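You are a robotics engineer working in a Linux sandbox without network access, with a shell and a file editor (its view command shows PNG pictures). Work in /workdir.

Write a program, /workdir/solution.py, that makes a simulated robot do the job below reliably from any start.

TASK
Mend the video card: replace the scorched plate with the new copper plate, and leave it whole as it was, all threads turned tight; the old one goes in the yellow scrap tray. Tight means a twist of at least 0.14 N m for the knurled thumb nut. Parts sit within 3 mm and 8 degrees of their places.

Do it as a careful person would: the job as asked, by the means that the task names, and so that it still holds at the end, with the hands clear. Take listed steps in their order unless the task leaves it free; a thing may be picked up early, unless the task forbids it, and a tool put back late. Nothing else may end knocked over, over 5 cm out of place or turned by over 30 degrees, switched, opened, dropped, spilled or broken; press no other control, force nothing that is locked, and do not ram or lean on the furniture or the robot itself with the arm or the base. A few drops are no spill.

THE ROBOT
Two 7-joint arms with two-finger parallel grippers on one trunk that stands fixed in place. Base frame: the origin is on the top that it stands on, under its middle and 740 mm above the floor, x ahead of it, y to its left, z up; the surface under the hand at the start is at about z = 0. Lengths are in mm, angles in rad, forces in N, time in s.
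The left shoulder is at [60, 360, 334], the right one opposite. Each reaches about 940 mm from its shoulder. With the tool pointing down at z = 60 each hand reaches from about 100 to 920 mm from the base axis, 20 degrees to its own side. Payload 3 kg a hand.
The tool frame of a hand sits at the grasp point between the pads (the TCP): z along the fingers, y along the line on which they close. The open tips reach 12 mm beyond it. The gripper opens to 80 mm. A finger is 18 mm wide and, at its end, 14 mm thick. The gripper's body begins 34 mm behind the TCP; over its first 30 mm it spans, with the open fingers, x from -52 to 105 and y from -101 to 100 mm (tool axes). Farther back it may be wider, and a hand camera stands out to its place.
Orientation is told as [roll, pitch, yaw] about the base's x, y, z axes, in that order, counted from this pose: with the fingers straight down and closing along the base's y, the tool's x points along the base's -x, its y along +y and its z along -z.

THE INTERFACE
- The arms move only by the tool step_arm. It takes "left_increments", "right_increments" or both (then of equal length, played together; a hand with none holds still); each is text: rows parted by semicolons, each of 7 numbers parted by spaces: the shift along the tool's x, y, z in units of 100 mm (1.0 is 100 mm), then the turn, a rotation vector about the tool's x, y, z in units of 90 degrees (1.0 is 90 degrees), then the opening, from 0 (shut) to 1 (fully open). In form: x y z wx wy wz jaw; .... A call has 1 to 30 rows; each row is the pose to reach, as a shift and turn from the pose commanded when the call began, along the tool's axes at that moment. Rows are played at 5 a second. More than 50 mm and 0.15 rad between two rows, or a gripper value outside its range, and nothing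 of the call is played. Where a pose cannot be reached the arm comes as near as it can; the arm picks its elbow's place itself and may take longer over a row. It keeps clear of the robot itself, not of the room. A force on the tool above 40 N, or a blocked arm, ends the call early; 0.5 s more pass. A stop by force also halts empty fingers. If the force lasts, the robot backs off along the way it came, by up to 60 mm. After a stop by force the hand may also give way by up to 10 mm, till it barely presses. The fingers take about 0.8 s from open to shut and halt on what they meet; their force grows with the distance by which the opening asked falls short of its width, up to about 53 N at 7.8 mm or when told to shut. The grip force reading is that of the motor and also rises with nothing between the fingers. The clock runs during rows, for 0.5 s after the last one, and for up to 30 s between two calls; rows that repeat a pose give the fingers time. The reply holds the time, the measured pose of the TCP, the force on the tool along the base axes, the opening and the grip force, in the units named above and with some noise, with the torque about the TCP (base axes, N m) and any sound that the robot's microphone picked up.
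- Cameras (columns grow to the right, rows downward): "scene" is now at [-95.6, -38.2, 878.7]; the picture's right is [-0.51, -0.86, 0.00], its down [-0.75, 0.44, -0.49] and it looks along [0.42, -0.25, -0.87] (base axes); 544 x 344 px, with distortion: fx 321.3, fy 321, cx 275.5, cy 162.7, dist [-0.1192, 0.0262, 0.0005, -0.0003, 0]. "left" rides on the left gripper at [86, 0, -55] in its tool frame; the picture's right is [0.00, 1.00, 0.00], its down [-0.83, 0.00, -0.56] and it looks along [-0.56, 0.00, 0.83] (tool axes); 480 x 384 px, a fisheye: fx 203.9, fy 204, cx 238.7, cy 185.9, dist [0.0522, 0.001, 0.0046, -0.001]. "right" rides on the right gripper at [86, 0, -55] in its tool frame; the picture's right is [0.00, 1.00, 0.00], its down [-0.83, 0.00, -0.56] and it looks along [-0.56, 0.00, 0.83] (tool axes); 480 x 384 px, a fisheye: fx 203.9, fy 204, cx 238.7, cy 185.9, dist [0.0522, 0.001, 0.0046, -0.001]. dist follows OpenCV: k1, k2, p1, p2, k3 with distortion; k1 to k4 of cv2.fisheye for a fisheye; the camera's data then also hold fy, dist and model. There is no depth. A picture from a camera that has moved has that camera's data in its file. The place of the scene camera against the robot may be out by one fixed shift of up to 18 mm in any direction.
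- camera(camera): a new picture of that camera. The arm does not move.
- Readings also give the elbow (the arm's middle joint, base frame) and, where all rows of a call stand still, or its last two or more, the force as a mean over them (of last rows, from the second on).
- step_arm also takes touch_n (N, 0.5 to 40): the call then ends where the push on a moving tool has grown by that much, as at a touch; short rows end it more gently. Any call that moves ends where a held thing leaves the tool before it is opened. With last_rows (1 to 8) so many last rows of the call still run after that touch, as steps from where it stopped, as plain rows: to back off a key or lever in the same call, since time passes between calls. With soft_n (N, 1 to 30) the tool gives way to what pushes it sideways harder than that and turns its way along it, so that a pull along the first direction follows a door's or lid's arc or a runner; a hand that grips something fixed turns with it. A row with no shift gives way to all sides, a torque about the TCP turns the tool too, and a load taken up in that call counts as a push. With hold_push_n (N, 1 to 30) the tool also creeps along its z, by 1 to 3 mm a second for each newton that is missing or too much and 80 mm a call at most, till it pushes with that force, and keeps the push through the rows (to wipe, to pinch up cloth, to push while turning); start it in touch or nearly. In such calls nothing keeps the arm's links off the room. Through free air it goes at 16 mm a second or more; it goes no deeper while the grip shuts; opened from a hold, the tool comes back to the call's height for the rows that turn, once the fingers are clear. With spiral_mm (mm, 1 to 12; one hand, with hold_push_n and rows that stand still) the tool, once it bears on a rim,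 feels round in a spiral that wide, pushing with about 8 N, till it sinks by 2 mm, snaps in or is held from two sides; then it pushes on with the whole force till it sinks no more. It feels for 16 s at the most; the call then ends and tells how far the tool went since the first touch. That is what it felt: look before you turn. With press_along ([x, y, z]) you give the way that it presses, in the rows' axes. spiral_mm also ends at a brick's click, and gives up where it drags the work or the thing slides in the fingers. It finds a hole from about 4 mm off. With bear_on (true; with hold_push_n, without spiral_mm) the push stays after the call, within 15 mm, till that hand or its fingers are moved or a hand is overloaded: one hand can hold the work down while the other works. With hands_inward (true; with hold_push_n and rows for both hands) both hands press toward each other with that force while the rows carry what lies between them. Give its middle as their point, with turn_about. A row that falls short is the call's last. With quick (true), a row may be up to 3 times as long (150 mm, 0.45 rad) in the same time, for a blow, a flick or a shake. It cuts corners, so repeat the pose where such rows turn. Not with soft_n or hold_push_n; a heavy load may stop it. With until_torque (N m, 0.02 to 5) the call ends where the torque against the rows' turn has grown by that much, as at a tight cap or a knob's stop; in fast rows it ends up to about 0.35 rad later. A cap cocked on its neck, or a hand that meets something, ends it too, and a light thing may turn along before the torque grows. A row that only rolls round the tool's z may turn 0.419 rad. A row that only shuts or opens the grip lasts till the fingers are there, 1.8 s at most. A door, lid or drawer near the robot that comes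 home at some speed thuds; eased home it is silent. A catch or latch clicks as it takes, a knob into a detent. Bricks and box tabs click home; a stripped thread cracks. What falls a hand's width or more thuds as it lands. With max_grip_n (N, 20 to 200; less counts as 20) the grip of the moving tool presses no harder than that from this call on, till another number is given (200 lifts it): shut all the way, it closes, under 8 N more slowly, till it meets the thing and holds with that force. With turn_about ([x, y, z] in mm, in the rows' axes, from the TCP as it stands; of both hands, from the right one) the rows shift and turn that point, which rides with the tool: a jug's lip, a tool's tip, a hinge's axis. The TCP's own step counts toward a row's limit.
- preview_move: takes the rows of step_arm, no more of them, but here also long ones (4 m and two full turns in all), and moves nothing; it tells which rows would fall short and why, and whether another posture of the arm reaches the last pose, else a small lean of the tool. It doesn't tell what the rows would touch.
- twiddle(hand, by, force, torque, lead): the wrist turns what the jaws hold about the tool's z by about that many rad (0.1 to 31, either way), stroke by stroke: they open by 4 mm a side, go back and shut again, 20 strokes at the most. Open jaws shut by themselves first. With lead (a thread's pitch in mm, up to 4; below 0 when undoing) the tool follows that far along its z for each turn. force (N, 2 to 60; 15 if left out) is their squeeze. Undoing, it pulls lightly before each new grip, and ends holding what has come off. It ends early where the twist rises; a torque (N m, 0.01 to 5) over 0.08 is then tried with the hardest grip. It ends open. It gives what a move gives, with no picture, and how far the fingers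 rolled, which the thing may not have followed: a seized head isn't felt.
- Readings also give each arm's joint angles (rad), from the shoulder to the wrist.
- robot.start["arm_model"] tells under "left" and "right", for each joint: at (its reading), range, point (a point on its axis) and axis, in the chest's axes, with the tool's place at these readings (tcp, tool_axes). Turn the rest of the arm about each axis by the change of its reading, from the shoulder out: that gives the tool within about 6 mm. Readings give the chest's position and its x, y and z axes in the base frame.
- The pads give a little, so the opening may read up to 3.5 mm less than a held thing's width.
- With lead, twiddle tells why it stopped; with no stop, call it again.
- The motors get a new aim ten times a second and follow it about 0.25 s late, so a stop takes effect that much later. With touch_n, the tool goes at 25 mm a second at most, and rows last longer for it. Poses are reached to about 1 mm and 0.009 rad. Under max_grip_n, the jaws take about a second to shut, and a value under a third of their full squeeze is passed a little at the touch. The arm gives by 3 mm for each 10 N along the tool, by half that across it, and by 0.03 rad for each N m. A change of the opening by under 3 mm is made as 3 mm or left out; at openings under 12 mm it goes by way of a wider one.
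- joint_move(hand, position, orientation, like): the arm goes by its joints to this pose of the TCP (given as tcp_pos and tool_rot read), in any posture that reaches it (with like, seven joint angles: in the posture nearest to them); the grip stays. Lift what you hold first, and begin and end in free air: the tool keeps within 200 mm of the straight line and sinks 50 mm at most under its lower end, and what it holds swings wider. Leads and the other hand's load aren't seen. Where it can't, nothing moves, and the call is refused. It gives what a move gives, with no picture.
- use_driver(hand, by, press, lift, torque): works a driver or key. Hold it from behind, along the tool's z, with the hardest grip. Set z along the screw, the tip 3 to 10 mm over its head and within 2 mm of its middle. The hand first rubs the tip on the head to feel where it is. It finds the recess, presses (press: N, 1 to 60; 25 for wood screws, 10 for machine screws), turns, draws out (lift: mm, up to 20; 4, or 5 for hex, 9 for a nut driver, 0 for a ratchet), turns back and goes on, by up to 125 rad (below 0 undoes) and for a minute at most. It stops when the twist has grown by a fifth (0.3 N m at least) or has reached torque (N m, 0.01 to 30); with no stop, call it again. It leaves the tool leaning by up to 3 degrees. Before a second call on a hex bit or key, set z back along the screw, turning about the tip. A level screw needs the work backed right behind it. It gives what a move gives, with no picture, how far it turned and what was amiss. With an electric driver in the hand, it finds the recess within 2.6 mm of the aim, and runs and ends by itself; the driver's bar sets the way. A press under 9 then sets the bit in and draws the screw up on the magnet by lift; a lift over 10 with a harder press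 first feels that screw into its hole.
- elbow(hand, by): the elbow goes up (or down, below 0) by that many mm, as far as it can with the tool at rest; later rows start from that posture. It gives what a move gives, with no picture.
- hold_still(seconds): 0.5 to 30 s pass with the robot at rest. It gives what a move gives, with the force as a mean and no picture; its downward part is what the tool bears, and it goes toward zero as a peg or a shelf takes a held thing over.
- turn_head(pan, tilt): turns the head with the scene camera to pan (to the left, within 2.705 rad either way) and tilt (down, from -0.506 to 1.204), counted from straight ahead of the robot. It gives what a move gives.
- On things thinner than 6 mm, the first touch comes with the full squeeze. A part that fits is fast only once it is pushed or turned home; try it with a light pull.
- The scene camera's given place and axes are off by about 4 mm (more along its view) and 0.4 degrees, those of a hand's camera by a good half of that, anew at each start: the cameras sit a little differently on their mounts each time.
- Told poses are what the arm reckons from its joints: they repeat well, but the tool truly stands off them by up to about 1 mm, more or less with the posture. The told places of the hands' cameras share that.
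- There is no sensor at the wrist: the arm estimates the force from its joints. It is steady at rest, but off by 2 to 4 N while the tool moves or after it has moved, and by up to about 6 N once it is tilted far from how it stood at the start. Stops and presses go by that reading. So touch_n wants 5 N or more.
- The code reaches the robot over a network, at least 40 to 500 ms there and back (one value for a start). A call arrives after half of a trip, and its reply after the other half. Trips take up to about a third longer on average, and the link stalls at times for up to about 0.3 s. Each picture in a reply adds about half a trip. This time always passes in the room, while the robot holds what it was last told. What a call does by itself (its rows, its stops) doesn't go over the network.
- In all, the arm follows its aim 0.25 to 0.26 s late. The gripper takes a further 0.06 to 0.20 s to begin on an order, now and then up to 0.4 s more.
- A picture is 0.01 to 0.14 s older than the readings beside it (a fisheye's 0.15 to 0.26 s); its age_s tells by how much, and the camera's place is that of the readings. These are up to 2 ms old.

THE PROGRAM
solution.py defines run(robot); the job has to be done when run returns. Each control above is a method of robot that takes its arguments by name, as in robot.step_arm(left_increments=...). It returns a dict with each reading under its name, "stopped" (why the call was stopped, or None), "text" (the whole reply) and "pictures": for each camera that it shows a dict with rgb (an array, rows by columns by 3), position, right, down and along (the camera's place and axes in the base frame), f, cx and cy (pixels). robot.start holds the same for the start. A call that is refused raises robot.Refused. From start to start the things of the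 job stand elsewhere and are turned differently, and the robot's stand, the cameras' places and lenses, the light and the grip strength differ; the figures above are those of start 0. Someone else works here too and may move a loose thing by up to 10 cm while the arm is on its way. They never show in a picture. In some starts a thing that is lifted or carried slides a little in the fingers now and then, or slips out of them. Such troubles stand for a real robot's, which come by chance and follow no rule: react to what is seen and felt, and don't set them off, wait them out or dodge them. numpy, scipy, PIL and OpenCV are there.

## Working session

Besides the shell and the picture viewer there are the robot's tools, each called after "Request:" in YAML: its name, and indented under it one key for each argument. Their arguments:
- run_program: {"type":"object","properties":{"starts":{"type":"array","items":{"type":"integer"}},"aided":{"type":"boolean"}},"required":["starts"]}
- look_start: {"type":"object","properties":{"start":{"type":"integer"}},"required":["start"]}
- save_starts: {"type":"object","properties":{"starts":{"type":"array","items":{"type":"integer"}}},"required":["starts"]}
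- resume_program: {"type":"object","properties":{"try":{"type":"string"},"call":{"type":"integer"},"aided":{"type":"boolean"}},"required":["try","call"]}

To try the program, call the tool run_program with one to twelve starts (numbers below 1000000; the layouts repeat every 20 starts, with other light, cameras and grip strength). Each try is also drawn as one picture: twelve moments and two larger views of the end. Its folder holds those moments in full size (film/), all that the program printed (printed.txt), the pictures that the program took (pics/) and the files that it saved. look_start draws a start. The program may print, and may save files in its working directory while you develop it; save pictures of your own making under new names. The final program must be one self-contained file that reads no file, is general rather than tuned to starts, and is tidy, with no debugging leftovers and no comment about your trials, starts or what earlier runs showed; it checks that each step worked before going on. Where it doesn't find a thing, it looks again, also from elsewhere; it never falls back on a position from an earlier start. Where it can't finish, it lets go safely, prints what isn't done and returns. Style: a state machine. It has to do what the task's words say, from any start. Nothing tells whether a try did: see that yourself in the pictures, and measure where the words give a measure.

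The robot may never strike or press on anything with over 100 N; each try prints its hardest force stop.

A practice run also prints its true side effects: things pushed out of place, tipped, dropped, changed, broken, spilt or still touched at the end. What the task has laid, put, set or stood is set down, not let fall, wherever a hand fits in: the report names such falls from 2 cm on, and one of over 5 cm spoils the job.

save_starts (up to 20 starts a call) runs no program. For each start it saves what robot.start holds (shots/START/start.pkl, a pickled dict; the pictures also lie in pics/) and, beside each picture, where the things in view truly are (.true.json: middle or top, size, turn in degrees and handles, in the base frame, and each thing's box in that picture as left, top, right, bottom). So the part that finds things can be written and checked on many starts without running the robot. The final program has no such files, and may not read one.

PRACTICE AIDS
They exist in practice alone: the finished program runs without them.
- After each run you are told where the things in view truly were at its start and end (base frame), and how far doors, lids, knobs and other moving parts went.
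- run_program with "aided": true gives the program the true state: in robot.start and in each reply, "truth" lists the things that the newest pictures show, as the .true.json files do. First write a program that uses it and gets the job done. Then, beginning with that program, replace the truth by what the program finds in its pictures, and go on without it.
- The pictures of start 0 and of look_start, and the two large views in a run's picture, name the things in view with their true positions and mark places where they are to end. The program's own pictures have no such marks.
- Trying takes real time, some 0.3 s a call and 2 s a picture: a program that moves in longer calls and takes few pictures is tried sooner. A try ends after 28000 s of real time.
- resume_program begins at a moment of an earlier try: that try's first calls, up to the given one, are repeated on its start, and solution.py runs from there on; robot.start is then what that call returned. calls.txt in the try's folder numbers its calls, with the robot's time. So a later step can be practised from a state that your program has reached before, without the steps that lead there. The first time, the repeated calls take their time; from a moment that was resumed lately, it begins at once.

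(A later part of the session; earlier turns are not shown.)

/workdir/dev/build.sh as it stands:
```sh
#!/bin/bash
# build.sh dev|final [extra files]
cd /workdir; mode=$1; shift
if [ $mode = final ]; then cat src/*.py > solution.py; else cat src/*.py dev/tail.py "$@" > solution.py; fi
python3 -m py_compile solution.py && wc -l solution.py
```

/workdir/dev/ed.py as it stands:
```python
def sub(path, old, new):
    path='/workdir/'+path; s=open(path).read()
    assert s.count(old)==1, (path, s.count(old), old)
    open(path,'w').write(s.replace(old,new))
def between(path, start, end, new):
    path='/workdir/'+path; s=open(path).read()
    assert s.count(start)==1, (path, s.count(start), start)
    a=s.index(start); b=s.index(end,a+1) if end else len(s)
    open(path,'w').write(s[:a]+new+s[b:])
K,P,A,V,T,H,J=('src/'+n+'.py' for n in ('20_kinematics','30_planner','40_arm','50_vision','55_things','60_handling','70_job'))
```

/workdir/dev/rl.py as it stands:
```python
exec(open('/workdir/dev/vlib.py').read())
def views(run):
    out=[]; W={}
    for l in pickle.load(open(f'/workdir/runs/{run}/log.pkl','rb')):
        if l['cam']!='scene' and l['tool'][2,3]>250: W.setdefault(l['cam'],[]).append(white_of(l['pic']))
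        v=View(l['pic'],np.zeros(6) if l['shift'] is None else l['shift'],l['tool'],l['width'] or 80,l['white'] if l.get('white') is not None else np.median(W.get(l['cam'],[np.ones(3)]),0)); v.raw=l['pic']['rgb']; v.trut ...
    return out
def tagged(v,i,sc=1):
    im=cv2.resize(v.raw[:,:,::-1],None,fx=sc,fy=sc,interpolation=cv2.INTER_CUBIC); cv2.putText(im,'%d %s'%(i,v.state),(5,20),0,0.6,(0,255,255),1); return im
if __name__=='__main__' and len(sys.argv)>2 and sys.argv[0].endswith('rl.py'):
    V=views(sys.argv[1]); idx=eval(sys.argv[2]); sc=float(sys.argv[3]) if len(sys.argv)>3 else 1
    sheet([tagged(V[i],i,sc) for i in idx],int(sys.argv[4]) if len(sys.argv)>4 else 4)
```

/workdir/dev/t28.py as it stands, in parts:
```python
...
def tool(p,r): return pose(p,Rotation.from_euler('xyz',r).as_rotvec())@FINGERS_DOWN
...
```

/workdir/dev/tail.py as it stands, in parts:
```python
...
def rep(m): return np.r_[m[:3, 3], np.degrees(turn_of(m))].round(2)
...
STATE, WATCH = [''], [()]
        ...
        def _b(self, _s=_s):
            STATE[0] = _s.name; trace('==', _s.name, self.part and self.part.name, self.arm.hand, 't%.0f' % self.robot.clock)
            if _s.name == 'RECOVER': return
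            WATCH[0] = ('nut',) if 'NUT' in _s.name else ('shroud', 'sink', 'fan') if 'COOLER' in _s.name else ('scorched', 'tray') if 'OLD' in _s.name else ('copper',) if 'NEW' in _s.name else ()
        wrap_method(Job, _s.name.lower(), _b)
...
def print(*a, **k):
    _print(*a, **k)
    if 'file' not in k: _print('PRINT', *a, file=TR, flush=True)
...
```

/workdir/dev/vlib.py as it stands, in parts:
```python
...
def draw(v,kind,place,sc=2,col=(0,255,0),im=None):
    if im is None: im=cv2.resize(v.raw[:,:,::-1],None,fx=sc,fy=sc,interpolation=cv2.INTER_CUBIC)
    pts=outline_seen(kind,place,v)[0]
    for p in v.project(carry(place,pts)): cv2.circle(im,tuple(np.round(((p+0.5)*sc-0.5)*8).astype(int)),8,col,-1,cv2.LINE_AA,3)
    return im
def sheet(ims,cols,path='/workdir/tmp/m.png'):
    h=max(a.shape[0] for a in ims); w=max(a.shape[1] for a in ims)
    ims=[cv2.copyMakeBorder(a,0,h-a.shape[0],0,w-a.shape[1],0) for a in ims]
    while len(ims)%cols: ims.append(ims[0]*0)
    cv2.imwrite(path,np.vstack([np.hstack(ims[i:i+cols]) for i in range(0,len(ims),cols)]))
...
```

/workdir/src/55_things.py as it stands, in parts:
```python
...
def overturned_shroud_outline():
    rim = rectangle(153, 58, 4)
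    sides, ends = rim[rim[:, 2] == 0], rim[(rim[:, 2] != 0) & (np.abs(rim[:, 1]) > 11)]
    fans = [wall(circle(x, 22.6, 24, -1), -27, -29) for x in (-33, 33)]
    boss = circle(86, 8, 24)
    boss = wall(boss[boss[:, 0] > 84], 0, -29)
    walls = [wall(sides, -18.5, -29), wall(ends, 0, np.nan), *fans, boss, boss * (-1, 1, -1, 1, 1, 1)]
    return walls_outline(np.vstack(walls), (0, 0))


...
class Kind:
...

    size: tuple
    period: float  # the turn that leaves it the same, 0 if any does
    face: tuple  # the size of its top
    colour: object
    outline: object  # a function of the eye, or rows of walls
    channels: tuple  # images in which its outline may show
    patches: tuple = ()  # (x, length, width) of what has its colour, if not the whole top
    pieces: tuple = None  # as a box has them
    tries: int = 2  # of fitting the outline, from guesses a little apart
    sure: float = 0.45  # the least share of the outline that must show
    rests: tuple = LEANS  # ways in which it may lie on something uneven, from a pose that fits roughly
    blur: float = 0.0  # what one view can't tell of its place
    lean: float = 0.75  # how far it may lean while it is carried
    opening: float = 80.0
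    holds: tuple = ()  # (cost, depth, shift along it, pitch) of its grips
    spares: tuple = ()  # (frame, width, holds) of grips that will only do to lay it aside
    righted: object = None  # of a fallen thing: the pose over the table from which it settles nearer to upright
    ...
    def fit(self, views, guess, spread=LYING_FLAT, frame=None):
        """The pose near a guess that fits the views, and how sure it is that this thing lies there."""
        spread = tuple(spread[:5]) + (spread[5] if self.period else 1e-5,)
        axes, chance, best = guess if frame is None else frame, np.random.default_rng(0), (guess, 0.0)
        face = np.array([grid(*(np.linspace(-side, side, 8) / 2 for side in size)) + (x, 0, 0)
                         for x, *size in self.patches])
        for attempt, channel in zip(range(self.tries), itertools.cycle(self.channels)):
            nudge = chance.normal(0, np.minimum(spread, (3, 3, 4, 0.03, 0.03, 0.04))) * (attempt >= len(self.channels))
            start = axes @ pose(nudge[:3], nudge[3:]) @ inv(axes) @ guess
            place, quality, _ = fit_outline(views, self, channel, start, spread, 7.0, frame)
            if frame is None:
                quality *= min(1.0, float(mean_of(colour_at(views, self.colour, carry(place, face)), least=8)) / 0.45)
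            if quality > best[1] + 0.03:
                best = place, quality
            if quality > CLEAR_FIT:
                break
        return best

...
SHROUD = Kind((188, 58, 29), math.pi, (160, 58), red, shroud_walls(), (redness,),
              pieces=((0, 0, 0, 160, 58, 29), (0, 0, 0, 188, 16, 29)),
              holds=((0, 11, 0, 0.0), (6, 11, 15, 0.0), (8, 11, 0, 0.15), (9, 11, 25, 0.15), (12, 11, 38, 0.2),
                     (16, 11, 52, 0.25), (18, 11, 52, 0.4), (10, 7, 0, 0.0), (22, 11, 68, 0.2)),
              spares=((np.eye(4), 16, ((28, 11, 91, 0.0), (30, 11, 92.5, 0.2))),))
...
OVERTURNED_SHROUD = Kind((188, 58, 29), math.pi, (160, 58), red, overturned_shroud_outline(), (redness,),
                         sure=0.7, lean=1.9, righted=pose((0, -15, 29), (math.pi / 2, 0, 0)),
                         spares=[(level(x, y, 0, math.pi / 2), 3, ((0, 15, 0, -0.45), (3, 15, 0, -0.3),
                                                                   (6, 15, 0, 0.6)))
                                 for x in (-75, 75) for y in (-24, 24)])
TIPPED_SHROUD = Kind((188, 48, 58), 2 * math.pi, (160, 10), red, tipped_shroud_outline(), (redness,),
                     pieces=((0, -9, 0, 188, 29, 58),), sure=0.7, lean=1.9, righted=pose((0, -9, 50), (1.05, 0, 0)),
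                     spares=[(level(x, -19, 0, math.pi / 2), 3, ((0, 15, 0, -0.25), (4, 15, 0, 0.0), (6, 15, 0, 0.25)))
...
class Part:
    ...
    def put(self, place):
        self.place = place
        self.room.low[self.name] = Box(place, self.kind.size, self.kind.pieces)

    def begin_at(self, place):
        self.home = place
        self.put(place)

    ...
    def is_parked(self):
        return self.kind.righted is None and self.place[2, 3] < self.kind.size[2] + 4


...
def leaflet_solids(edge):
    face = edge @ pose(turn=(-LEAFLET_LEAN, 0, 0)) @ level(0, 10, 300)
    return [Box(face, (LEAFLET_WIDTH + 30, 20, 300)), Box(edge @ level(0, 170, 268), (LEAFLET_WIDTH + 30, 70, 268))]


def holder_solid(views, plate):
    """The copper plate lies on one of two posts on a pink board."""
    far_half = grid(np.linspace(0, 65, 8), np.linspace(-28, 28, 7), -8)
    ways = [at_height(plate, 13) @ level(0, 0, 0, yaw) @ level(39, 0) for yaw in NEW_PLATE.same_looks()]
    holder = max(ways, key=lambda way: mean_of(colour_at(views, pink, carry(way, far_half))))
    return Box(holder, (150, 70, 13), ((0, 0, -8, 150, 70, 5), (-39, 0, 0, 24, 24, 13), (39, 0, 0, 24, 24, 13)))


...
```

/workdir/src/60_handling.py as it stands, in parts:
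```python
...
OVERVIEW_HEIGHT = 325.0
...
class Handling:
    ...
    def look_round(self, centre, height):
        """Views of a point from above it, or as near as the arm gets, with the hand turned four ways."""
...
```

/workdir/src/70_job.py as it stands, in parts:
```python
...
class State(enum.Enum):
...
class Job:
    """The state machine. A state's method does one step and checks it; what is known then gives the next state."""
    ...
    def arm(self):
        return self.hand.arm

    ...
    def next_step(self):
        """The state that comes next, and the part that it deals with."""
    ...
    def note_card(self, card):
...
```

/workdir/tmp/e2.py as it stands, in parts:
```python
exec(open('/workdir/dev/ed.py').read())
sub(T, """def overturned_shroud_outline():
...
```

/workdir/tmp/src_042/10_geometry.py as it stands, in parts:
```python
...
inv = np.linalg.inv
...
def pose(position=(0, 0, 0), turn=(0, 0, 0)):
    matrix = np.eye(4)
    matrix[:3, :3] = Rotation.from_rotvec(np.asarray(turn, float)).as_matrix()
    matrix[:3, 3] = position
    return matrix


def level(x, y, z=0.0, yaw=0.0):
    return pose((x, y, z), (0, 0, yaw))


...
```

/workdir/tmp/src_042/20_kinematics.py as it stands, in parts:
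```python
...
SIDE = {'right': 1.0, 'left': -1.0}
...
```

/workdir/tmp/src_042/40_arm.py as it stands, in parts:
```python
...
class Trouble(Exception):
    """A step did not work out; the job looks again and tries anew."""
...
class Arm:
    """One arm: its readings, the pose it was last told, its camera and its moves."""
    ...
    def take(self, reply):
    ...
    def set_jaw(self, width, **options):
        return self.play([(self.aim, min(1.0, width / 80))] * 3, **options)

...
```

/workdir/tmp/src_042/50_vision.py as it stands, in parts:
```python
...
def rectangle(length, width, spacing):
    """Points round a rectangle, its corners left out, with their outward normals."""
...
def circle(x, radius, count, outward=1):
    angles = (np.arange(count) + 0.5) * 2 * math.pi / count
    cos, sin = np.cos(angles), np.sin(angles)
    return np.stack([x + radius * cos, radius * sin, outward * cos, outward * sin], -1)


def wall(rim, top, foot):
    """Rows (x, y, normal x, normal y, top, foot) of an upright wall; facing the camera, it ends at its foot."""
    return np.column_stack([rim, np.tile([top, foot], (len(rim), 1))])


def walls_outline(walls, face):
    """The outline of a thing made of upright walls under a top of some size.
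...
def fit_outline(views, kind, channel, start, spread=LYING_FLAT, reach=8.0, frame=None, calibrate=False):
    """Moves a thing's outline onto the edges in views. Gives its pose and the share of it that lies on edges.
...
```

```bash
cd /workdir; cat dev/x_drop.py | head -40; echo ----; cat dev/x_stress.py; echo ----; sed -n 1,30p runs/042_start106/trace.txt | cut -c1-200; grep -n "fit NUT 1" runs/042_start106/trace.txt | cut -c1-150; sed -n 134,138p runs/042_start106/calls.txt | cut -c1-150; sed -n 1,56p runs/034_start1/trace.txt | grep "calibrated\|leaflet\|fit"|cut -c1-200; sed -n 345,358p runs/034_start1/trace.txt | cut -c1-250;  grep -n "fit NUT 1" runs/034_start1/trace.txt | cut -c1-150
```

```text
DROPS = {(514.1, -37.6, 290.7): ('PARK_COOLER', 'sink', 0.4), (549.5, -43.8, 282.6): ('SEAT_COOLER', 'shroud', 0.7), (555.6, -34.6, 341.5): ('SCRAP_OLD_PLATE', 'plate', 0.15), (620.3, 266.1, 359.3): ('SET_NUT', 'second', 0.85), (613.0, 190.5, 363.7): ('SEAT_COOLER', 'sink', 0.8), (402.1, 534.6, 373.1): ('PARK_NUT', 'first', 0.15), (566.8, 251.8, 367.8): ('FIT_NEW_PLATE', 'plate', 0.85), (546.7, -37.1, 330.0): ('PARK_COOLER', 'shroud', 0.2), (633.6, -51.4, 269.6): ('SET_NUT', 'first', 0.5)}
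_play, _bring, ARMED, USED = Arm.play, Handling.bring, [None], []
def bring(self, targets):
    start = JOB.robot.start['left_tcp_pos']
    for key, (state, name, share) in DROPS.items():
        if norm(np.subtract(key, start)) < 1.5 and STATE[0] == state and name in self.carried.name and not USED: ARMED[0] = share
    try: return _bring(self, targets)
    finally: ARMED[0] = None
def play(self, rows, **o):
    if ARMED[0] is None or o or USED: return _play(self, rows, **o)
    k = int(ARMED[0] * (len(rows) - 2)); USED.append(1); trace('PRINT practice drop at row', k, 'of', len(rows))
    _play(self, rows[:k] + [(tool, min(1.0, (self.width + 16) / 80)) for tool, _ in rows[k:k + 3]])
    return False
Arm.play, Handling.bring = play, bring
----

def _stress(self):
    hand, arm, nut = self.hand, self.arm, self.part
    rng = np.random.default_rng(int(abs(self.card[0, 3]) * 1000))
    seat = at_height(arm.tool @ hand.held, NUT_LOOSE_TOP)
    for i in range(44):
        target = shifted(seat, *np.clip(rng.normal(0, 1.0, 2), -2, 2))
        squeeze = (FULL_GRIP, SOFT_GRIP)[i % 2]
        trace('STRESS', i, squeeze, arm.width)
        try:
            hand.insert(target, 8.5, 3.5, squeeze)
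        except Trouble as e:
            trace('STRESSFAIL', e)
            if hand.carried is None: break
            continue
        base = arm.aim
        seat = at_height(level(*(base @ hand.held)[:3, 3], yaw_of(seat)), NUT_LOOSE_TOP)
        arm.set_jaw(32)
        trace('STRESSEND')
        base = seat @ inv(hand.held)
        for k in range(4):
            a = rng.uniform(0.3, 1.1)
            arm.play([(t, 0.4) for t in [base] + rolled(base, a)] , max_grip_n=SOFT_GRIP)
            arm.play([(t, 0.0) for t in [arm.aim] * 3 + rolled(arm.aim, -a)])
            if arm.move(shifted(base, z=4), speed=6, touch_n=10) and arm.move(shifted(base, z=15), speed=25, touch_n=12, max_grip_n=FULL_GRIP): break
            arm.move(base); arm.set_jaw(32)
        else:
            trace('STRESSSTUCK'); break
    raise SystemError('stress done')
Job.park_nut = _stress
----
== SURVEY None right t0
   #1 t1 r rows1  [578.7, 52.0, 345.2] [0.0, 0.0, -0.002] F [0.7, 0.2, -1.6] Mz -0.1 w 79.9 [ 0.58  0.35  0.1   1.57 -0.04  1.23  0.69]  
   #2 t2 l rows2  [457.0, 492.3, 345.0] [0.0, 0.0, 0.0] F [2.6, -1.6, -0.9] Mz 0.07 w 79.9 [-0.34 -0.4   0.02  2.46  0.01  1.09 -0.33]  
   #3 picture 0 
   #4 t4 r joint_move  [651.6, -179.4, 368.5] [-0.036, 0.068, -0.08] F [0.2, 1.3, -0.8] Mz -0.33 w 79.9 [ 0.23  0.24  0.08  1.64 -0.03  1.33  0.39] dev 0.01 
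   #5 t5 r joint_move  [630.9, -405.4, 390.0] [-0.028, 0.162, -0.162] F [1.1, 1.6, -1.0] Mz -0.07 w 79.9 [-0.11  0.15  0.04  1.7  -0.02  1.46  0.09] dev 0.02 
   #6 t7 r joint_move  [532.4, -590.2, 411.2] [0.044, 0.241, -0.237] F [0.1, 0.8, -1.3] Mz -0.21 w 79.9 [-0.32  0.05 -0.14  1.77 -0.    1.57 -0.21] dev 0.18 
   #7 t9 r joint_move  [382.9, -710.0, 429.5] [0.154, 0.292, -0.304] F [0.5, -0.4, -0.4] Mz -0.11 w 79.9 [-0.82 -0.05  0.    1.83 -0.01  1.69 -0.5 ] dev 0.02 
   #8 t10 r joint_move  [213.2, -756.5, 446.4] [0.304, 0.278, -0.356] F [1.7, -0.7, -0.5] Mz -0.07 w 79.9 [-1.22 -0.15  0.02  1.9   0.01  1.8  -0.81] dev 0.02 
  plans 72 0.0s [ 0.61 -0.99  0.09  2.88  0.08  1.25  0.63] slack 22.7
   #9 t11 l joint_move  [421.3, 351.7, 349.7] [-0.002, 0.002, -0.007] F [2.8, -1.6, -1.8] Mz 0.02 w 79.9 [-0.02 -0.6   0.04  2.6   0.03  1.15 -0.01] dev 0.00 
   #10 t13 l joint_move  [347.7, 249.6, 343.0] [-0.004, 0.002, -0.005] F [1.7, -1.5, -2.0] Mz 0.09 w 79.9 [ 0.28 -0.8   0.07  2.74  0.06  1.2   0.31] dev 0.01 
   #11 t14 l joint_move  [258.0, 192.3, 324.5] [0.002, -0.005, -0.001] F [2.8, -1.7, -0.6] Mz 0.07 w 79.9 [ 0.59 -1.    0.1   2.89  0.09  1.25  0.62] dev 0.02 
   #13 t15 l rows3  [258.3, 192.4, 324.7] [0.0, -0.003, -0.001] F [2.8, -1.7, -0.6] Mz 0.07 w 79.9 [ 0.59 -0.99  0.1   2.89  0.09  1.25  0.62]  
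   #14 picture 1 
   #15 t18 l joint_move  [258.2, 192.4, 324.3] [-0.002, -0.005, 1.349] F [1.0, -0.5, -1.0] Mz 0.07 w 79.9 [ 0.56 -1.    0.14  2.88  0.12  1.25  1.94] dev 0.03 
   #16 t19 l rows3  [258.2, 192.4, 324.3] [-0.002, -0.005, 1.347] F [1.1, -0.4, -1.1] Mz 0.07 w 79.9 [ 0.56 -1.    0.14  2.88  0.11  1.25  1.94]  
   #17 picture 2 
   #18 t22 l joint_move  [257.9, 191.9, 323.8] [-0.002, -0.002, -0.002] F [1.7, -1.2, 0.4] Mz 0.08 w 79.9 [ 0.56 -1.    0.13  2.89  0.12  1.25  0.59] dev 0.02 
   #19 t25 l joint_move  [257.7, 192.0, 324.0] [0.0, 0.0, -1.356] F [2.3, -2.7, -2.3] Mz 0.04 w 79.9 [ 0.6  -0.99  0.1   2.89  0.09  1.25 -0.73] dev 0.01 
   #20 t26 l rows3  [257.7, 192.1, 324.0] [0.0, 0.0, -1.352] F [2.2, -2.7, -2.4] Mz 0.04 w 79.9 [ 0.6  -0.99  0.1   2.89  0.09  1.25 -0.73]  
   #21 picture 3 
   #22 t29 l joint_move  [257.8, 192.3, 324.2] [-0.002, 0.002, -2.703] F [3.7, -2.5, -1.8] Mz 0.05 w 79.9 [ 0.58 -0.99  0.11  2.89  0.1   1.25 -2.09] dev 0.01 
   #23 t30 l rows3  [257.7, 192.3, 324.0] [-0.002, 0.002, -2.702] F [3.3, -2.6, -1.6] Mz 0.06 w 79.9 [ 0.58 -0.99  0.11  2.89  0.1   1.25 -2.09]  
   #24 picture 4 
  calibrated [258.67 195.04  52.     0.     0.    44.84] [-2.3   1.43  5.65 -0.38 -0.1  -0.04]
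  fit TRAY 4 [138.99 -91.65  24.     0.    -0.    45.07] q0.78 moved [-12.51  -1.73  -0.     0.    -0.     0.38]
  fit TRAY 4 [ 109.56 -124.79   24.     -0.     -0.     50.45] q0.50 moved [16.8  -4.19 -0.   -0.   -0.    5.75]
  fit NEW_PLATE 4 [ 77.37 213.98  19.    -0.    -0.    53.62] q0.88 moved [-1.64  0.38 -0.   -0.   -0.    1.48]
  leaflet [ 471.46   51.95   -0.     -0.      0.   -135.16]
59:  fit NUT 1 [ 197.74  133.87   76.     -0.     -0.   -135.11] q1.00 moved [ 0.09  0.28 -0.   -0.   -0.    0.  ]
86:  fit NUT 1 [197.42 133.92 100.79   0.03  -0.11  89.79] q0.89 moved [ 0.64  0.28  0.29 -0.04  0.02  0.  ]
98:  fit NUT 1 [184.3   15.29  24.     0.     0.    75.01] q1.00 moved [ 0.69  0.1   0.    0.   -0.   -0.  ]
108:  fit NUT 1 [ 319.36  255.65   76.     -0.     -0.   -135.11] q1.00 moved [-0.01 -0.17 -0.   -0.   -0.    0.  ]
135:  fit NUT 1 [318.99 255.61 100.8   -0.02   0.07  89.91] q0.90 moved [-0.4   0.22  0.5  -0.03 -0.04 -0.  ]
145:  fit NUT 1 [354.37 354.22  24.    -0.     0.    45.1 ] q1.00 moved [ 0.68  0.32  0.   -0.    0.   -0.  ]
134 301.0 s camera
135 301.8 s preview_move
136 304.9 s step_arm
137 306.7 s step_arm
138 307.6 s step_arm
  calibrated [ 244.56 -280.58   52.     -0.      0.     89.86] [-0.18  1.61 -3.54 -0.25 -0.07 -0.05]
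  fit TRAY 3 [ 362.57 -567.84   24.     -0.     -0.     -0.23] q0.88 moved [ 4.68 -1.92 -0.   -0.   -0.   -0.23]
  fit TRAY 3 [ 383.14 -491.32   24.      0.      0.     68.04] q0.07 moved [ 4.55  2.74 -0.    0.   -0.    1.  ]
  fit NEW_PLATE 3 [ 210.54 -490.11   19.      0.      0.    -15.44] q0.89 moved [ -0.69  -2.86  -0.     0.     0.   -15.44]
  fit NEW_PLATE 3 [ 204.6  -511.33   19.     -0.      0.     74.52] q0.22 moved [ 3.39 -2.56 -0.   -0.    0.    0.04]
  leaflet [ 539.91 -226.25   -0.     -0.     -0.    -97.02]
  calibrated [ 244.61 -280.81   52.      0.     -0.    -90.11] [-0.34  2.13 -5.2  -0.59  0.02  0.11]
   #286 t684 r rows3 {'max_grip_n': 200} [348.9, -213.8, 31.9] [0.002, 0.248, 1.567] F [0.7, -0.5, 0.4] Mz -0.06 w 57.4 [-1.45 -0.46  2.26  2.8   0.68  0.29 -1.41]  
   #287 t687 r rows9 {'touch_n': 14, 'max_grip_n': 200} [348.9, -214.3, 69.5] [0.002, 0.248, 1.567] F [1.4, -0.6, -1.3] Mz -0.04 w 57.4 [-1.12 -0.39  1.89  2.84  0.53  0.4  -1.32]  
   #288 picture 33 sink [245.0, -279.0, 30.0] y-90.0 t0; fan [245.0, -246.0, 42.0] y-90.0 t0; fan [245.0, -312.0, 42.0] y-90.0 t0; shroud [349.0, -266.0, 52.0] y-90.0 t0
  fit SHROUD 1 [ 348.02 -266.4    67.51   -0.2    -0.03  -90.06] q1.00 moved [-0.06 -0.65  0.91  0.   -0.15  0.19]
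  slide 1.15 [ 49.85  -0.    15.62 178.62   0.    22.26]
  plans 4 0.1s [-1.12 -0.39  1.89  2.84  0.53  0.4  -1.32] slack 9.0
PRINT practice drop at row 6 of 11
   #290 t691 r rows9  [245.2, -228.4, 108.1] [-0.003, 0.246, 1.569] F [1.6, -0.1, -0.4] Mz 0.06 w 73.4 [-0.21 -1.5   1.68  3.03  1.43  1.46 -1.65]  
PRINT Trouble at "put the heat sink and the shroud back": the shroud slipped out of the fingers.
== RECOVER shroud right t691
   #291 t692 r rows1  [244.9, -228.3, 114.5] [-0.002, 0.248, 1.567] F [1.1, -1.0, -0.4] Mz 0.0 w 73.4 [-0.2  -1.56  1.67  3.03  1.42  1.53 -1.66]  
  plans 187 0.1s [-0.56 -0.23  0.83  2.82 -2.79 -0.51  0.51] slack 5.2
   #292 t694 r joint_move  [258.2, -193.1, 155.5] [0.023, 0.208, 1.256] F [1.9, -0.9, -0.6] Mz -0.01 w 73.4 [-0.33 -1.26  1.39  2.92  1.12  1.38 -1.31] dev 0.09 
   #293 t696 r joint_move  [305.6, -193.5, 219.5] [0.012, 0.157, 0.894] F [0.5, -1.1, 0.5] Mz -0.02 w 73.4 [-0.52 -1.2   1.18  2.8   0.94  1.44 -1.06] dev 0.05 
61:  fit NUT 1 [ 244.49 -366.97   76.      0.     -0.    -90.11] q0.81 moved [ 0.11  0.04  0.    0.    0.   -0.  ]
121:  fit NUT 1 [ 245.74 -366.46  101.95   -0.27    0.32   -0.4 ] q1.00 moved [-0.1  -0.09  1.2   0.01 -0.04 -0.  ]
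133:  fit NUT 1 [ 318.04 -464.31   24.      0.     -0.     29.61] q0.88 moved [-2.02 -1.51  0.   -0.   -0.   -0.  ]
140:  fit NUT 1 [ 244.43 -195.25   76.      0.     -0.    -90.11] q0.81 moved [ 0.38 -0.36  0.    0.   -0.   -0.  ]
167:  fit NUT 1 [ 243.76 -194.58  100.77    0.07    0.09  134.92] q0.80 moved [ 0.26  1.23  0.87 -0.02  0.    0.  ]
177:  fit NUT 1 [ 139.16 -116.75   24.     -0.     -0.     29.78] q1.00 moved [-1.38 -0.31 -0.   -0.   -0.    0.  ]
```

```bash
cd /workdir; cat > dev/x_fallen.py <<'EOF'

CASES = {
 'left': dict(card=(258.57, 194.87, -135.12), shift=(-2.38, 1.49, 4.48, -1.56e-3, 2e-5, 4e-5), tray=(138.99, -91.65, 45.07), plate=(77.37, 213.98, 53.62),
              leaflet=(471.46, 51.95, -135.16), nuts=((184.3, 15.29), (354.37, 354.22)), shroud=(300, 330, -120), late=False),
 'right': dict(card=(244.61, -280.81, -90.11), shift=(-0.34, 2.13, -5.2, -0.59e-3, 2e-5, 1.1e-4), tray=(362.57, -567.84, -0.23), plate=(210.54, -490.11, -15.44),
               leaflet=(539.91, -226.25, -97.02), nuts=((318.04, -464.31), (139.16, -116.75)), shroud=(300, -280, -90), late=True)}
_white_of = white_of
def _init(self, robot, hand, room):
    self.robot, self.hand, self.room = robot, hand, room
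    self.take(robot.start); self.aim = self.tool.copy(); self.jaw = min(1.0, self.width / 80)
    self.lens_shift, self.calibrated, self.whites = np.zeros(6), False, []
Arm.__init__ = _init
def _survey(self):
    hand = min(SIDE, key=lambda h: self.arms[h].tool[2, 3]); c = CASES[hand]
    lv = lambda v, z: level(v[0], v[1], z, math.radians(v[2]))
    self.hand.arm = arm = self.arms[hand]; arm.lens_shift, arm.calibrated = np.array(c['shift']), True
    self.room.tall = leaflet_solids(lv(c['leaflet'], 0) @ level(0, -96.5))
    self.tray.begin_at(lv(c['tray'], 24)); self.new_plate.begin_at(lv(c['plate'], 19)); self.note_card(lv(c['card'], 0))
    arm.set_jaw(80)
    self.views = self.hand.look_round(self.card[:3, 3], OVERVIEW_HEIGHT)
    self.room.low['holder'] = holder_solid(self.views, self.new_plate.place)
    for nut, xy in zip(self.nuts, c['nuts']): nut.put(level(*xy, 24))
    if c['late']:
        self.new_plate.put(self.old_plate.home); self.old_plate.put(lv(c['tray'], 10))
        self.new_plate.fitted = self.old_plate.fitted = self.sink.fitted = True
    self.shroud.put(lv(c['shroud'], 90)); self.surveyed = True
    self.step, self.part = self.next_step(); WATCH[0] = ('shroud',)
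    raise Trouble('resumed')
Job.survey = _survey
_next = Job.next_step
def _stop(self):
    r = _next(self)
    if self.shroud.kind is SHROUD and (self.shroud.is_parked() or self.shroud.fitted) and STATE[0] in ('SEAT_COOLER', 'PARK_COOLER'): return State.DONE, None
    return r
Job.next_step = _stop
EOF
sed -i "s/('shroud', 'sink', 'fan') if 'COOLER' in _s.name else/('shroud', 'sink', 'fan') if 'COOLER' in _s.name else ('shroud',) if 'SHROUD' in _s.name else/" dev/tail.py; dev/build.sh dev dev/x_fallen.py
```

```text
2439 solution.py
```

Request:
resume_program:
  try: "042_start106"
  call: 137
  aided: true

```text
start 106: the program ran to its end; ended at 730 s after 265 calls; force stops 0; side effects: none; picture: runs/043_start106/film.png
truly, at the start (base frame, mm): copper plate middle [77.0, 213.0, 16.0], turned -127.0 degrees; wide heat sink middle [258.0, 194.0, 30.0], turned -135.0 degrees; card fan middle [281.0, 218.0, 42.0], turned -135.0 degrees; card fan middle [235.0, 171.0, 42.0], turned -135.0 degrees; fan shroud middle [258.0, 194.0, 37.0], turned -135.0 degrees; knurled thumb nut middle [319.0, 255.0, 64.0], turned -135.0 degrees; knurled thumb nut middle [197.0, 134.0, 64.0], turned -135.0 degrees; yellow scrap tray top [140.0, -95.0, 4.0], turned 45.0 degrees; video card leaflet middle [465.0, 48.0, 133.0], turned -136.0 degrees; green keycap middle [584.0, 533.0, 6.0], turned -49.0 degrees; red keycap middle [618.0, 498.0, 6.0], turned -139.0 degrees; purple keycap middle [621.0, 574.0, 6.0], turned -135.0 degrees; white keycap middle [659.0, 462.0, 6.0], turned -128.0 degrees; orange keycap middle [657.0, 534.0, 6.0], turned -49.0 degrees; black keycap middle [659.0, 606.0, 6.0], turned -140.0 degrees; yellow keycap middle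 [694.0, 494.0, 6.0], turned -129.0 degrees
truly, at the end (base frame, mm): copper plate middle [77.0, 213.0, 16.0], turned -127.0 degrees; wide heat sink middle [258.0, 194.0, 30.0], turned -135.0 degrees; card fan middle [282.0, 217.0, 42.0], turned -135.0 degrees; card fan middle [235.0, 171.0, 42.0], turned -135.0 degrees; fan shroud middle [259.0, 377.0, 15.0], turned -144.0 degrees; knurled thumb nut middle [354.0, 353.0, 12.0], turned -99.0 degrees; knurled thumb nut middle [184.0, 15.0, 12.0], turned -52.0 degrees; scorched plate middle [258.0, 194.0, 17.0], turned -135.0 degrees; yellow scrap tray top [140.0, -95.0, 4.0], turned 45.0 degrees
  return _methods._mean(a, axis=axis, dtype=dtype,
  ret = ret.dtype.type(ret / rcount)
Trouble at "find the card, the tray and the copper plate": resumed.
Trouble at "roll the fallen shroud back onto its feet": the shroud is not where it was.
Trouble at "roll the fallen shroud back onto its feet": the shroud is not where it was.
Trouble at "roll the fallen shroud back onto its feet": the shroud is not where it was.
Trouble at "roll the fallen shroud back onto its feet": the shroud is not where it was.
Trouble at "roll the fallen shroud back onto its feet": the shroud is not where it was.
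Trouble at "roll the fallen shroud back onto its feet": the shroud is not where it was.
Trouble at "roll the fallen shroud back onto its feet": the shroud is not where it was.
Trouble at "roll the fallen shroud back onto its feet": the shroud is not where it was.
Not done: take the shroud and the heat sink off; put the scorched plate in the tray; fit the copper plate; put the heat sink and the shroud back; put the thumb nuts back; turn the thumb nuts tight; check the card.
end t730 calls 265
```

```bash
cd /workdir; grep -n "^==\|PRINT" runs/043_start106/trace.txt | head -6; awk '/== RIGHT/{c++} c==1' runs/043_start106/trace.txt | head -22 | cut -c1-230; grep -n "picture" runs/043_start106/trace.txt | sed -n 8,15p | cut -c1-100; OMP_NUM_THREADS=1 python3 dev/rl.py 043_start106 "[8,13]" 1.5 2
```

```text
22:PRINT Trouble at "find the card, the tray and the copper plate": resumed.
23:== RECOVER shroud left t336
139:== RIGHT_SHROUD shroud left t373
146:PRINT Trouble at "roll the fallen shroud back onto its feet": the shroud is not where it was.
147:== RECOVER shroud left t388
253:== RIGHT_SHROUD shroud left t414
== RIGHT_SHROUD shroud left t373
  plans 54 3.0s [-1.67  0.29  0.8   2.7  -2.54 -0.41  0.75] slack 12.6
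   #50 t385 l joint_move  [365.7, 460.5, 132.9] [0.19, -0.225, -1.051] F [2.9, -3.2, -1.6] Mz 0.09 w 79.9 [-1.48  0.13  0.9   2.59 -2.7  -0.32  1.12] dev 0.04 
   #51 t386 l joint_move  [306.2, 441.5, 115.3] [0.002, -0.452, -0.941] F [2.8, -0.7, -4.2] Mz 0.01 w 79.9 [-1.64  0.28  0.76  2.71 -2.5  -0.42  0.7 ] dev 0.05 
   #53 t388 l rows5  [306.2, 441.0, 65.6] [0.002, -0.45, -0.941] F [1.5, -0.9, -1.4] Mz 0.03 w 79.9 [-1.56  0.48  0.65  2.68 -2.55 -0.26  0.66]  
   #54 picture 7 shroud [259.0, 377.0, 15.0] y-144.0 t180
  fit OVERTURNED_SHROUD 1 [ 259.31  376.26   29.      0.      0.   -144.  ] q0.43 moved [ 0.91  1.1   0.   -0.    0.   -0.09]
PRINT Trouble at "roll the fallen shroud back onto its feet": the shroud is not where it was.
== RECOVER shroud left t388
   #55 t390 l rows3  [306.0, 441.1, 115.3] [0.002, -0.45, -0.941] F [1.5, -2.7, -4.6] Mz 0.02 w 79.9 [-1.61  0.27  0.72  2.72 -2.47 -0.43  0.67]  
  plans 157 0.1s [-1.06 -0.24  0.83  2.82 -2.78 -0.51  1.63] slack 5.0
   #56 t391 l joint_move  [305.6, 427.9, 112.2] [-0.012, -0.409, -0.934] F [1.7, -2.2, -0.2] Mz 0.03 w 79.9 [-1.54  0.23  0.72  2.74 -2.47 -0.4   0.73] dev 0.07 
   #57 t392 l joint_move  [281.5, 394.1, 128.8] [-0.058, -0.208, -0.948] F [1.8, -1.6, -2.4] Mz 0.0 w 79.9 [-1.24 -0.    0.71  2.78 -2.63 -0.45  1.19] dev 0.09 
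   #58 t394 l joint_move  [259.1, 378.0, 149.6] [0.0, 0.002, -0.938] F [3.3, -1.8, -1.8] Mz -0.08 w 79.9 [-1.09 -0.25  0.85  2.82 -2.76 -0.51  1.62] dev 0.03 
   #60 t395 l rows3  [259.2, 378.0, 149.6] [-0.002, 0.002, -0.938] F [3.3, -1.9, -1.8] Mz -0.08 w 79.9 [-1.09 -0.24  0.85  2.82 -2.76 -0.52  1.61]  
   #61 picture 8 shroud [259.0, 377.0, 15.0] y-144.0 t180
   #62 t397 l joint_move  [309.1, 404.2, 158.9] [0.138, -0.046, -0.839] F [1.8, -2.1, -1.3] Mz 0.08 w 79.9 [-1.2  -0.26  0.89  2.75 -2.69 -0.45  1.59] dev 0.04 
   #63 t399 l joint_move  [292.9, 390.8, 152.5] [0.108, 0.051, -1.936] F [4.1, -3.5, 0.3] Mz 0.12 w 79.9 [-1.14 -0.26  0.81  2.81 -2.62 -0.45  0.39] dev 0.01 
   #64 t400 l joint_move  [258.9, 377.8, 149.9] [-0.005, -0.005, -2.293] F [3.1, -2.2, -0.8] Mz 0.11 w 79.9 [-1.09 -0.24  0.85  2.82 -2.77 -0.52  0.27] dev 0.01 
   #65 t401 l rows3  [258.9, 377.7, 149.6] [-0.005, -0.005, -2.29] F [3.0, -2.5, -0.6] Mz 0.12 w 79.9 [-1.09 -0.24  0.86  2.82 -2.77 -0.52  0.28]  
   #66 picture 9 shroud [259.0, 377.0, 15.0] y-144.0 t180
   #67 t403 l joint_move  [310.0, 404.4, 159.5] [0.073, 0.122, -2.183] F [1.8, -2.8, -2.0] Mz 0.07 w 79.9 [-1.15 -0.24  0.86  2.74 -2.75 -0.44  0.32] dev 0.03 
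144:   #54 picture 7 shroud [259.0, 377.0, 15.0] y-144.0 t180
154:   #61 picture 8 shroud [259.0, 377.0, 15.0] y-144.0 t180
159:   #66 picture 9 shroud [259.0, 377.0, 15.0] y-144.0 t180
164:   #71 picture 10 shroud [259.0, 377.0, 15.0] y-144.0 t180
169:   #76 picture 11 shroud [259.0, 377.0, 15.0] y-144.0 t180
259:   #82 picture 12 shroud [259.0, 377.0, 15.0] y-144.0 t180
269:   #89 picture 13 shroud [259.0, 377.0, 15.0] y-144.0 t180
274:   #94 picture 14 shroud [259.0, 377.0, 15.0] y-144.0 t180
numpy/_core/fromnumeric.py:3860: RuntimeWarning: Mean of empty slice.
  return _methods._mean(a, axis=axis, dtype=dtype,
numpy/_core/_methods.py:144: RuntimeWarning: invalid value encountered in divide
  ret = ret.dtype.type(ret / rcount)
```

View /workdir/tmp/m.png

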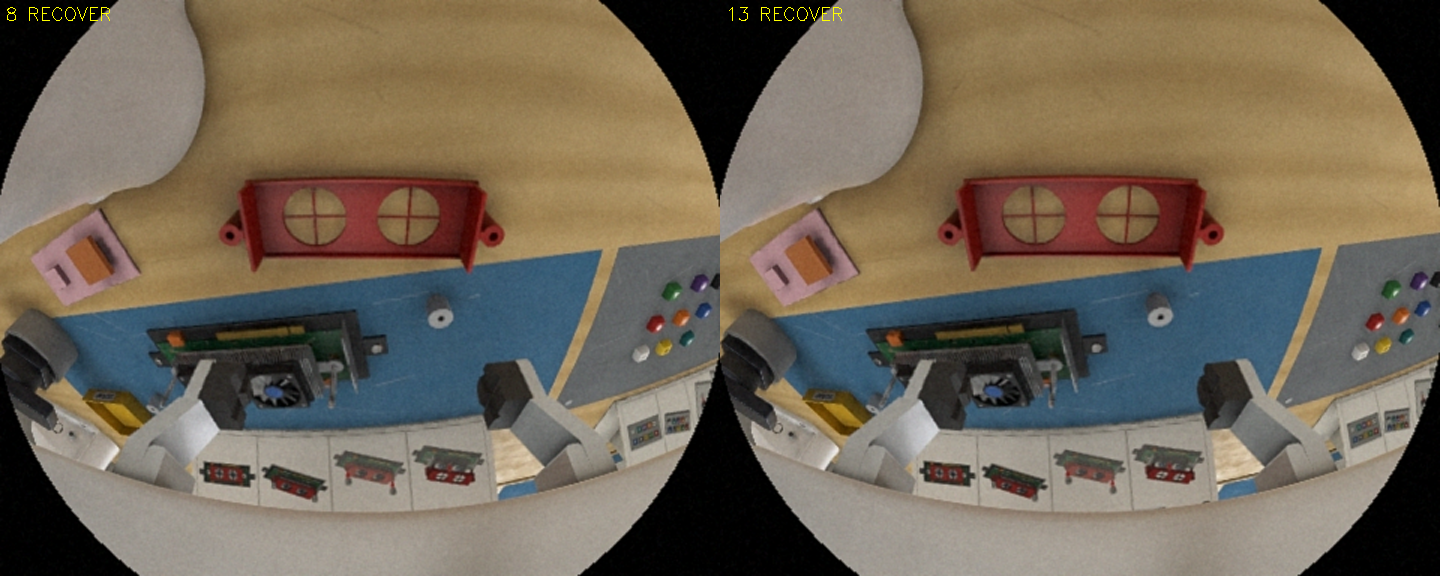

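```bash
cd /workdir; cat > tmp/tip4.py <<'EOF'
exec(open('/workdir/dev/rl.py').read().split("if __name__")[0])
V=views('043_start106')
g=level(259.31,376.26,29,math.radians(-144))
v=V[7]
print(fit_outline([v],OVERTURNED_SHROUD,redness,g)[:2][1], OVERTURNED_SHROUD.fit([v],g)[1])
sheet([draw(v,OVERTURNED_SHROUD,g,2)],1)
EOF
OMP_NUM_THREADS=1 python3 tmp/tip4.py 2>&1 | tail -1; sed -n 51,66p src/50_vision.py
```

```text
0.6071428571428571 0.42426215277777773
    def shows(self, points):
        """Which points lie in the picture and are not hidden by the camera's own hand."""
        pixels = self.project(points)
        shown = ((pixels > 3) & (pixels < np.array(self.rgb.shape[1::-1]) - 4)).all(-1)
        if self.tool is None:
            return shown
        shown &= norm(pixels - self.centre, axis=-1) < 228
        ray = carry(inv(self.tool), points) - HAND_CAMERA
        shown &= ray[..., 2] > -0.37 * ray[..., 0]
        for x in (11, 0, -11):
            share = (x - HAND_CAMERA[0]) / np.minimum(ray[..., 0], -1e-6)
            y, z = np.abs(share * ray[..., 1]) - self.width / 2, HAND_CAMERA[2] + share * ray[..., 2]
            shown &= ~((share < 1.05) & (z < 15) & (y > -3) & (y < 26 - 0.6 * z))
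        return shown

    def sample(self, image, pixels):
```

View /workdir/tmp/m.png

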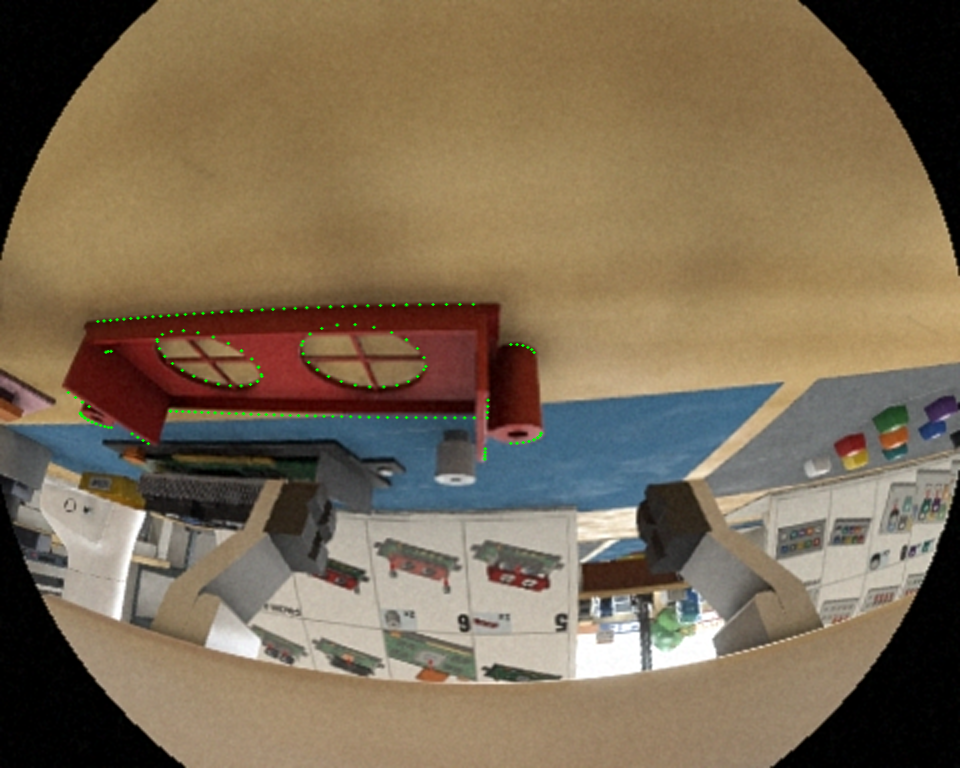

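```bash
cd /workdir; cat > tmp/tip5.py <<'EOF'
import warnings; warnings.simplefilter('ignore')
exec(open('/workdir/dev/rl.py').read().split("if __name__")[0])
V=views('043_start106')
g=level(259.0,377.3,29,math.radians(-144))
def outline(skirt,fz,far_only):
    rim = rectangle(153, 58, 4)
    sides, ends = rim[rim[:, 2] == 0], rim[(rim[:, 2] != 0) & (np.abs(rim[:, 1]) > 11)]
    fans = [wall(circle(x, 22.6, 24, -1), fz, -29) for x in (-33, 33)]
    boss = circle(86, 8, 24)
    boss = wall(boss[boss[:, 0] > 84], 0, -29)
    walls = [wall(sides, skirt, -29), wall(ends[:], 0, np.nan), *fans, boss, boss * (-1, 1, -1, 1, 1, 1)]
    return walls_outline(np.vstack(walls), (0, 0))
for skirt in (-18.5,-19.5,-20.5):
  for fz in (-27,-26):
    OVERTURNED_SHROUD.outline=outline(skirt,fz,0)
    print(skirt,fz,[(rep(inv(g)@p)[[0,1]],round(q,2)) for p,q,_ in (fit_outline([V[i] for i in grp],OVERTURNED_SHROUD,redness,g) for grp in ([7],[12],[8,9,10,11]))])
EOF
OMP_NUM_THREADS=1 python3 tmp/tip5.py 2>&1
```

```text
-18.5 -27 [(array([0.36, 1.02]), 0.6), (array([0.56, 0.24]), 0.76), (array([-0.55,  0.22]), 0.92)]
-18.5 -26 [(array([0.33, 1.03]), 0.71), (array([0.4 , 0.24]), 0.79), (array([-0.55,  0.23]), 0.91)]
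-19.5 -27 [(array([0.38, 1.03]), 0.72), (array([0.62, 0.36]), 0.7), (array([-0.56,  0.15]), 0.91)]
-19.5 -26 [(array([0.33, 1.03]), 0.8), (array([0.41, 0.34]), 0.72), (array([-0.56,  0.17]), 0.91)]
-20.5 -27 [(array([0.39, 1.09]), 0.61), (array([0.59, 0.3 ]), 0.55), (array([-0.56,  0.07]), 0.87)]
-20.5 -26 [(array([0.32, 1.08]), 0.67), (array([0.37, 0.29]), 0.58), (array([-0.56,  0.09]), 0.89)]
```

```bash
cd /workdir; cat > tmp/e3.py <<'EOF'
exec(open('/workdir/dev/ed.py').read())
sub(T, "24, -1), -27, -29)", "24, -1), -26, -29)")
sub(T, "wall(sides, -18.5, -29)", "wall(sides, -19, -29)")
sub(T, """    pieces: tuple = None  # as a box has them
""", """    hollow: float = 0.0  # how far under the top that lies
    pieces: tuple = None  # as a box has them
""")
sub(T, "for side in size)) + (x, 0, 0)\n", "for side in size)) + (x, 0, -self.hollow)\n")
sub(T, "sure=0.7, lean=1.9, righted=pose((0, -15, 29)", "hollow=25.0, sure=0.55, lean=1.9, righted=pose((0, -15, 29)")
sub(T, "pieces=((0, -9, 0, 188, 29, 58),), sure=0.7,", "pieces=((0, -9, 0, 188, 29, 58),), sure=0.55,")
EOF
python3 tmp/e3.py; sed -i "s/self.lens_shift, self.calibrated, self.whites = np.zeros(6), False, \[\]/self.lens_shift, self.calibrated, self.whites = np.zeros(6), False, [np.ones(3)]/" dev/x_fallen.py; echo "MOST_TROUBLES_IN_A_STEP = 4" >> dev/x_fallen.py; dev/build.sh dev dev/x_fallen.py; awk 'length>120' src/*.py
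```

```text
2441 solution.py
```

Request:
resume_program:
  try: "042_start106"
  call: 137
  aided: true

```text
start 106: the program ran to its end; ended at 547 s after 139 calls; force stops 0; side effects: none; picture: runs/044_start106/film.png
truly, at the start (base frame, mm): copper plate middle [77.0, 213.0, 16.0], turned -127.0 degrees; wide heat sink middle [258.0, 194.0, 30.0], turned -135.0 degrees; card fan middle [281.0, 218.0, 42.0], turned -135.0 degrees; card fan middle [235.0, 171.0, 42.0], turned -135.0 degrees; fan shroud middle [258.0, 194.0, 37.0], turned -135.0 degrees; knurled thumb nut middle [319.0, 255.0, 64.0], turned -135.0 degrees; knurled thumb nut middle [197.0, 134.0, 64.0], turned -135.0 degrees; yellow scrap tray top [140.0, -95.0, 4.0], turned 45.0 degrees; video card leaflet middle [465.0, 48.0, 133.0], turned -136.0 degrees; green keycap middle [584.0, 533.0, 6.0], turned -49.0 degrees; red keycap middle [618.0, 498.0, 6.0], turned -139.0 degrees; purple keycap middle [621.0, 574.0, 6.0], turned -135.0 degrees; white keycap middle [659.0, 462.0, 6.0], turned -128.0 degrees; orange keycap middle [657.0, 534.0, 6.0], turned -49.0 degrees; black keycap middle [659.0, 606.0, 6.0], turned -140.0 degrees; yellow keycap middle [694.0, 494.0, 6.0], turned -129.0 degrees
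truly, at the end (base frame, mm): copper plate middle [77.0, 213.0, 16.0], turned -127.0 degrees; wide heat sink middle [439.0, 353.0, 10.0], turned -75.0 degrees; card fan middle [431.0, 384.0, 22.0], turned -75.0 degrees; card fan middle [448.0, 321.0, 22.0], turned -75.0 degrees; fan shroud middle [349.0, 602.0, 15.0], turned 18.0 degrees; knurled thumb nut middle [354.0, 353.0, 12.0], turned -99.0 degrees; knurled thumb nut middle [184.0, 15.0, 12.0], turned -52.0 degrees; scorched plate middle [258.0, 194.0, 17.0], turned -135.0 degrees; yellow scrap tray top [140.0, -95.0, 4.0], turned 45.0 degrees
Trouble at "find the card, the tray and the copper plate": resumed.
The card is mended.
end t547 calls 139
```

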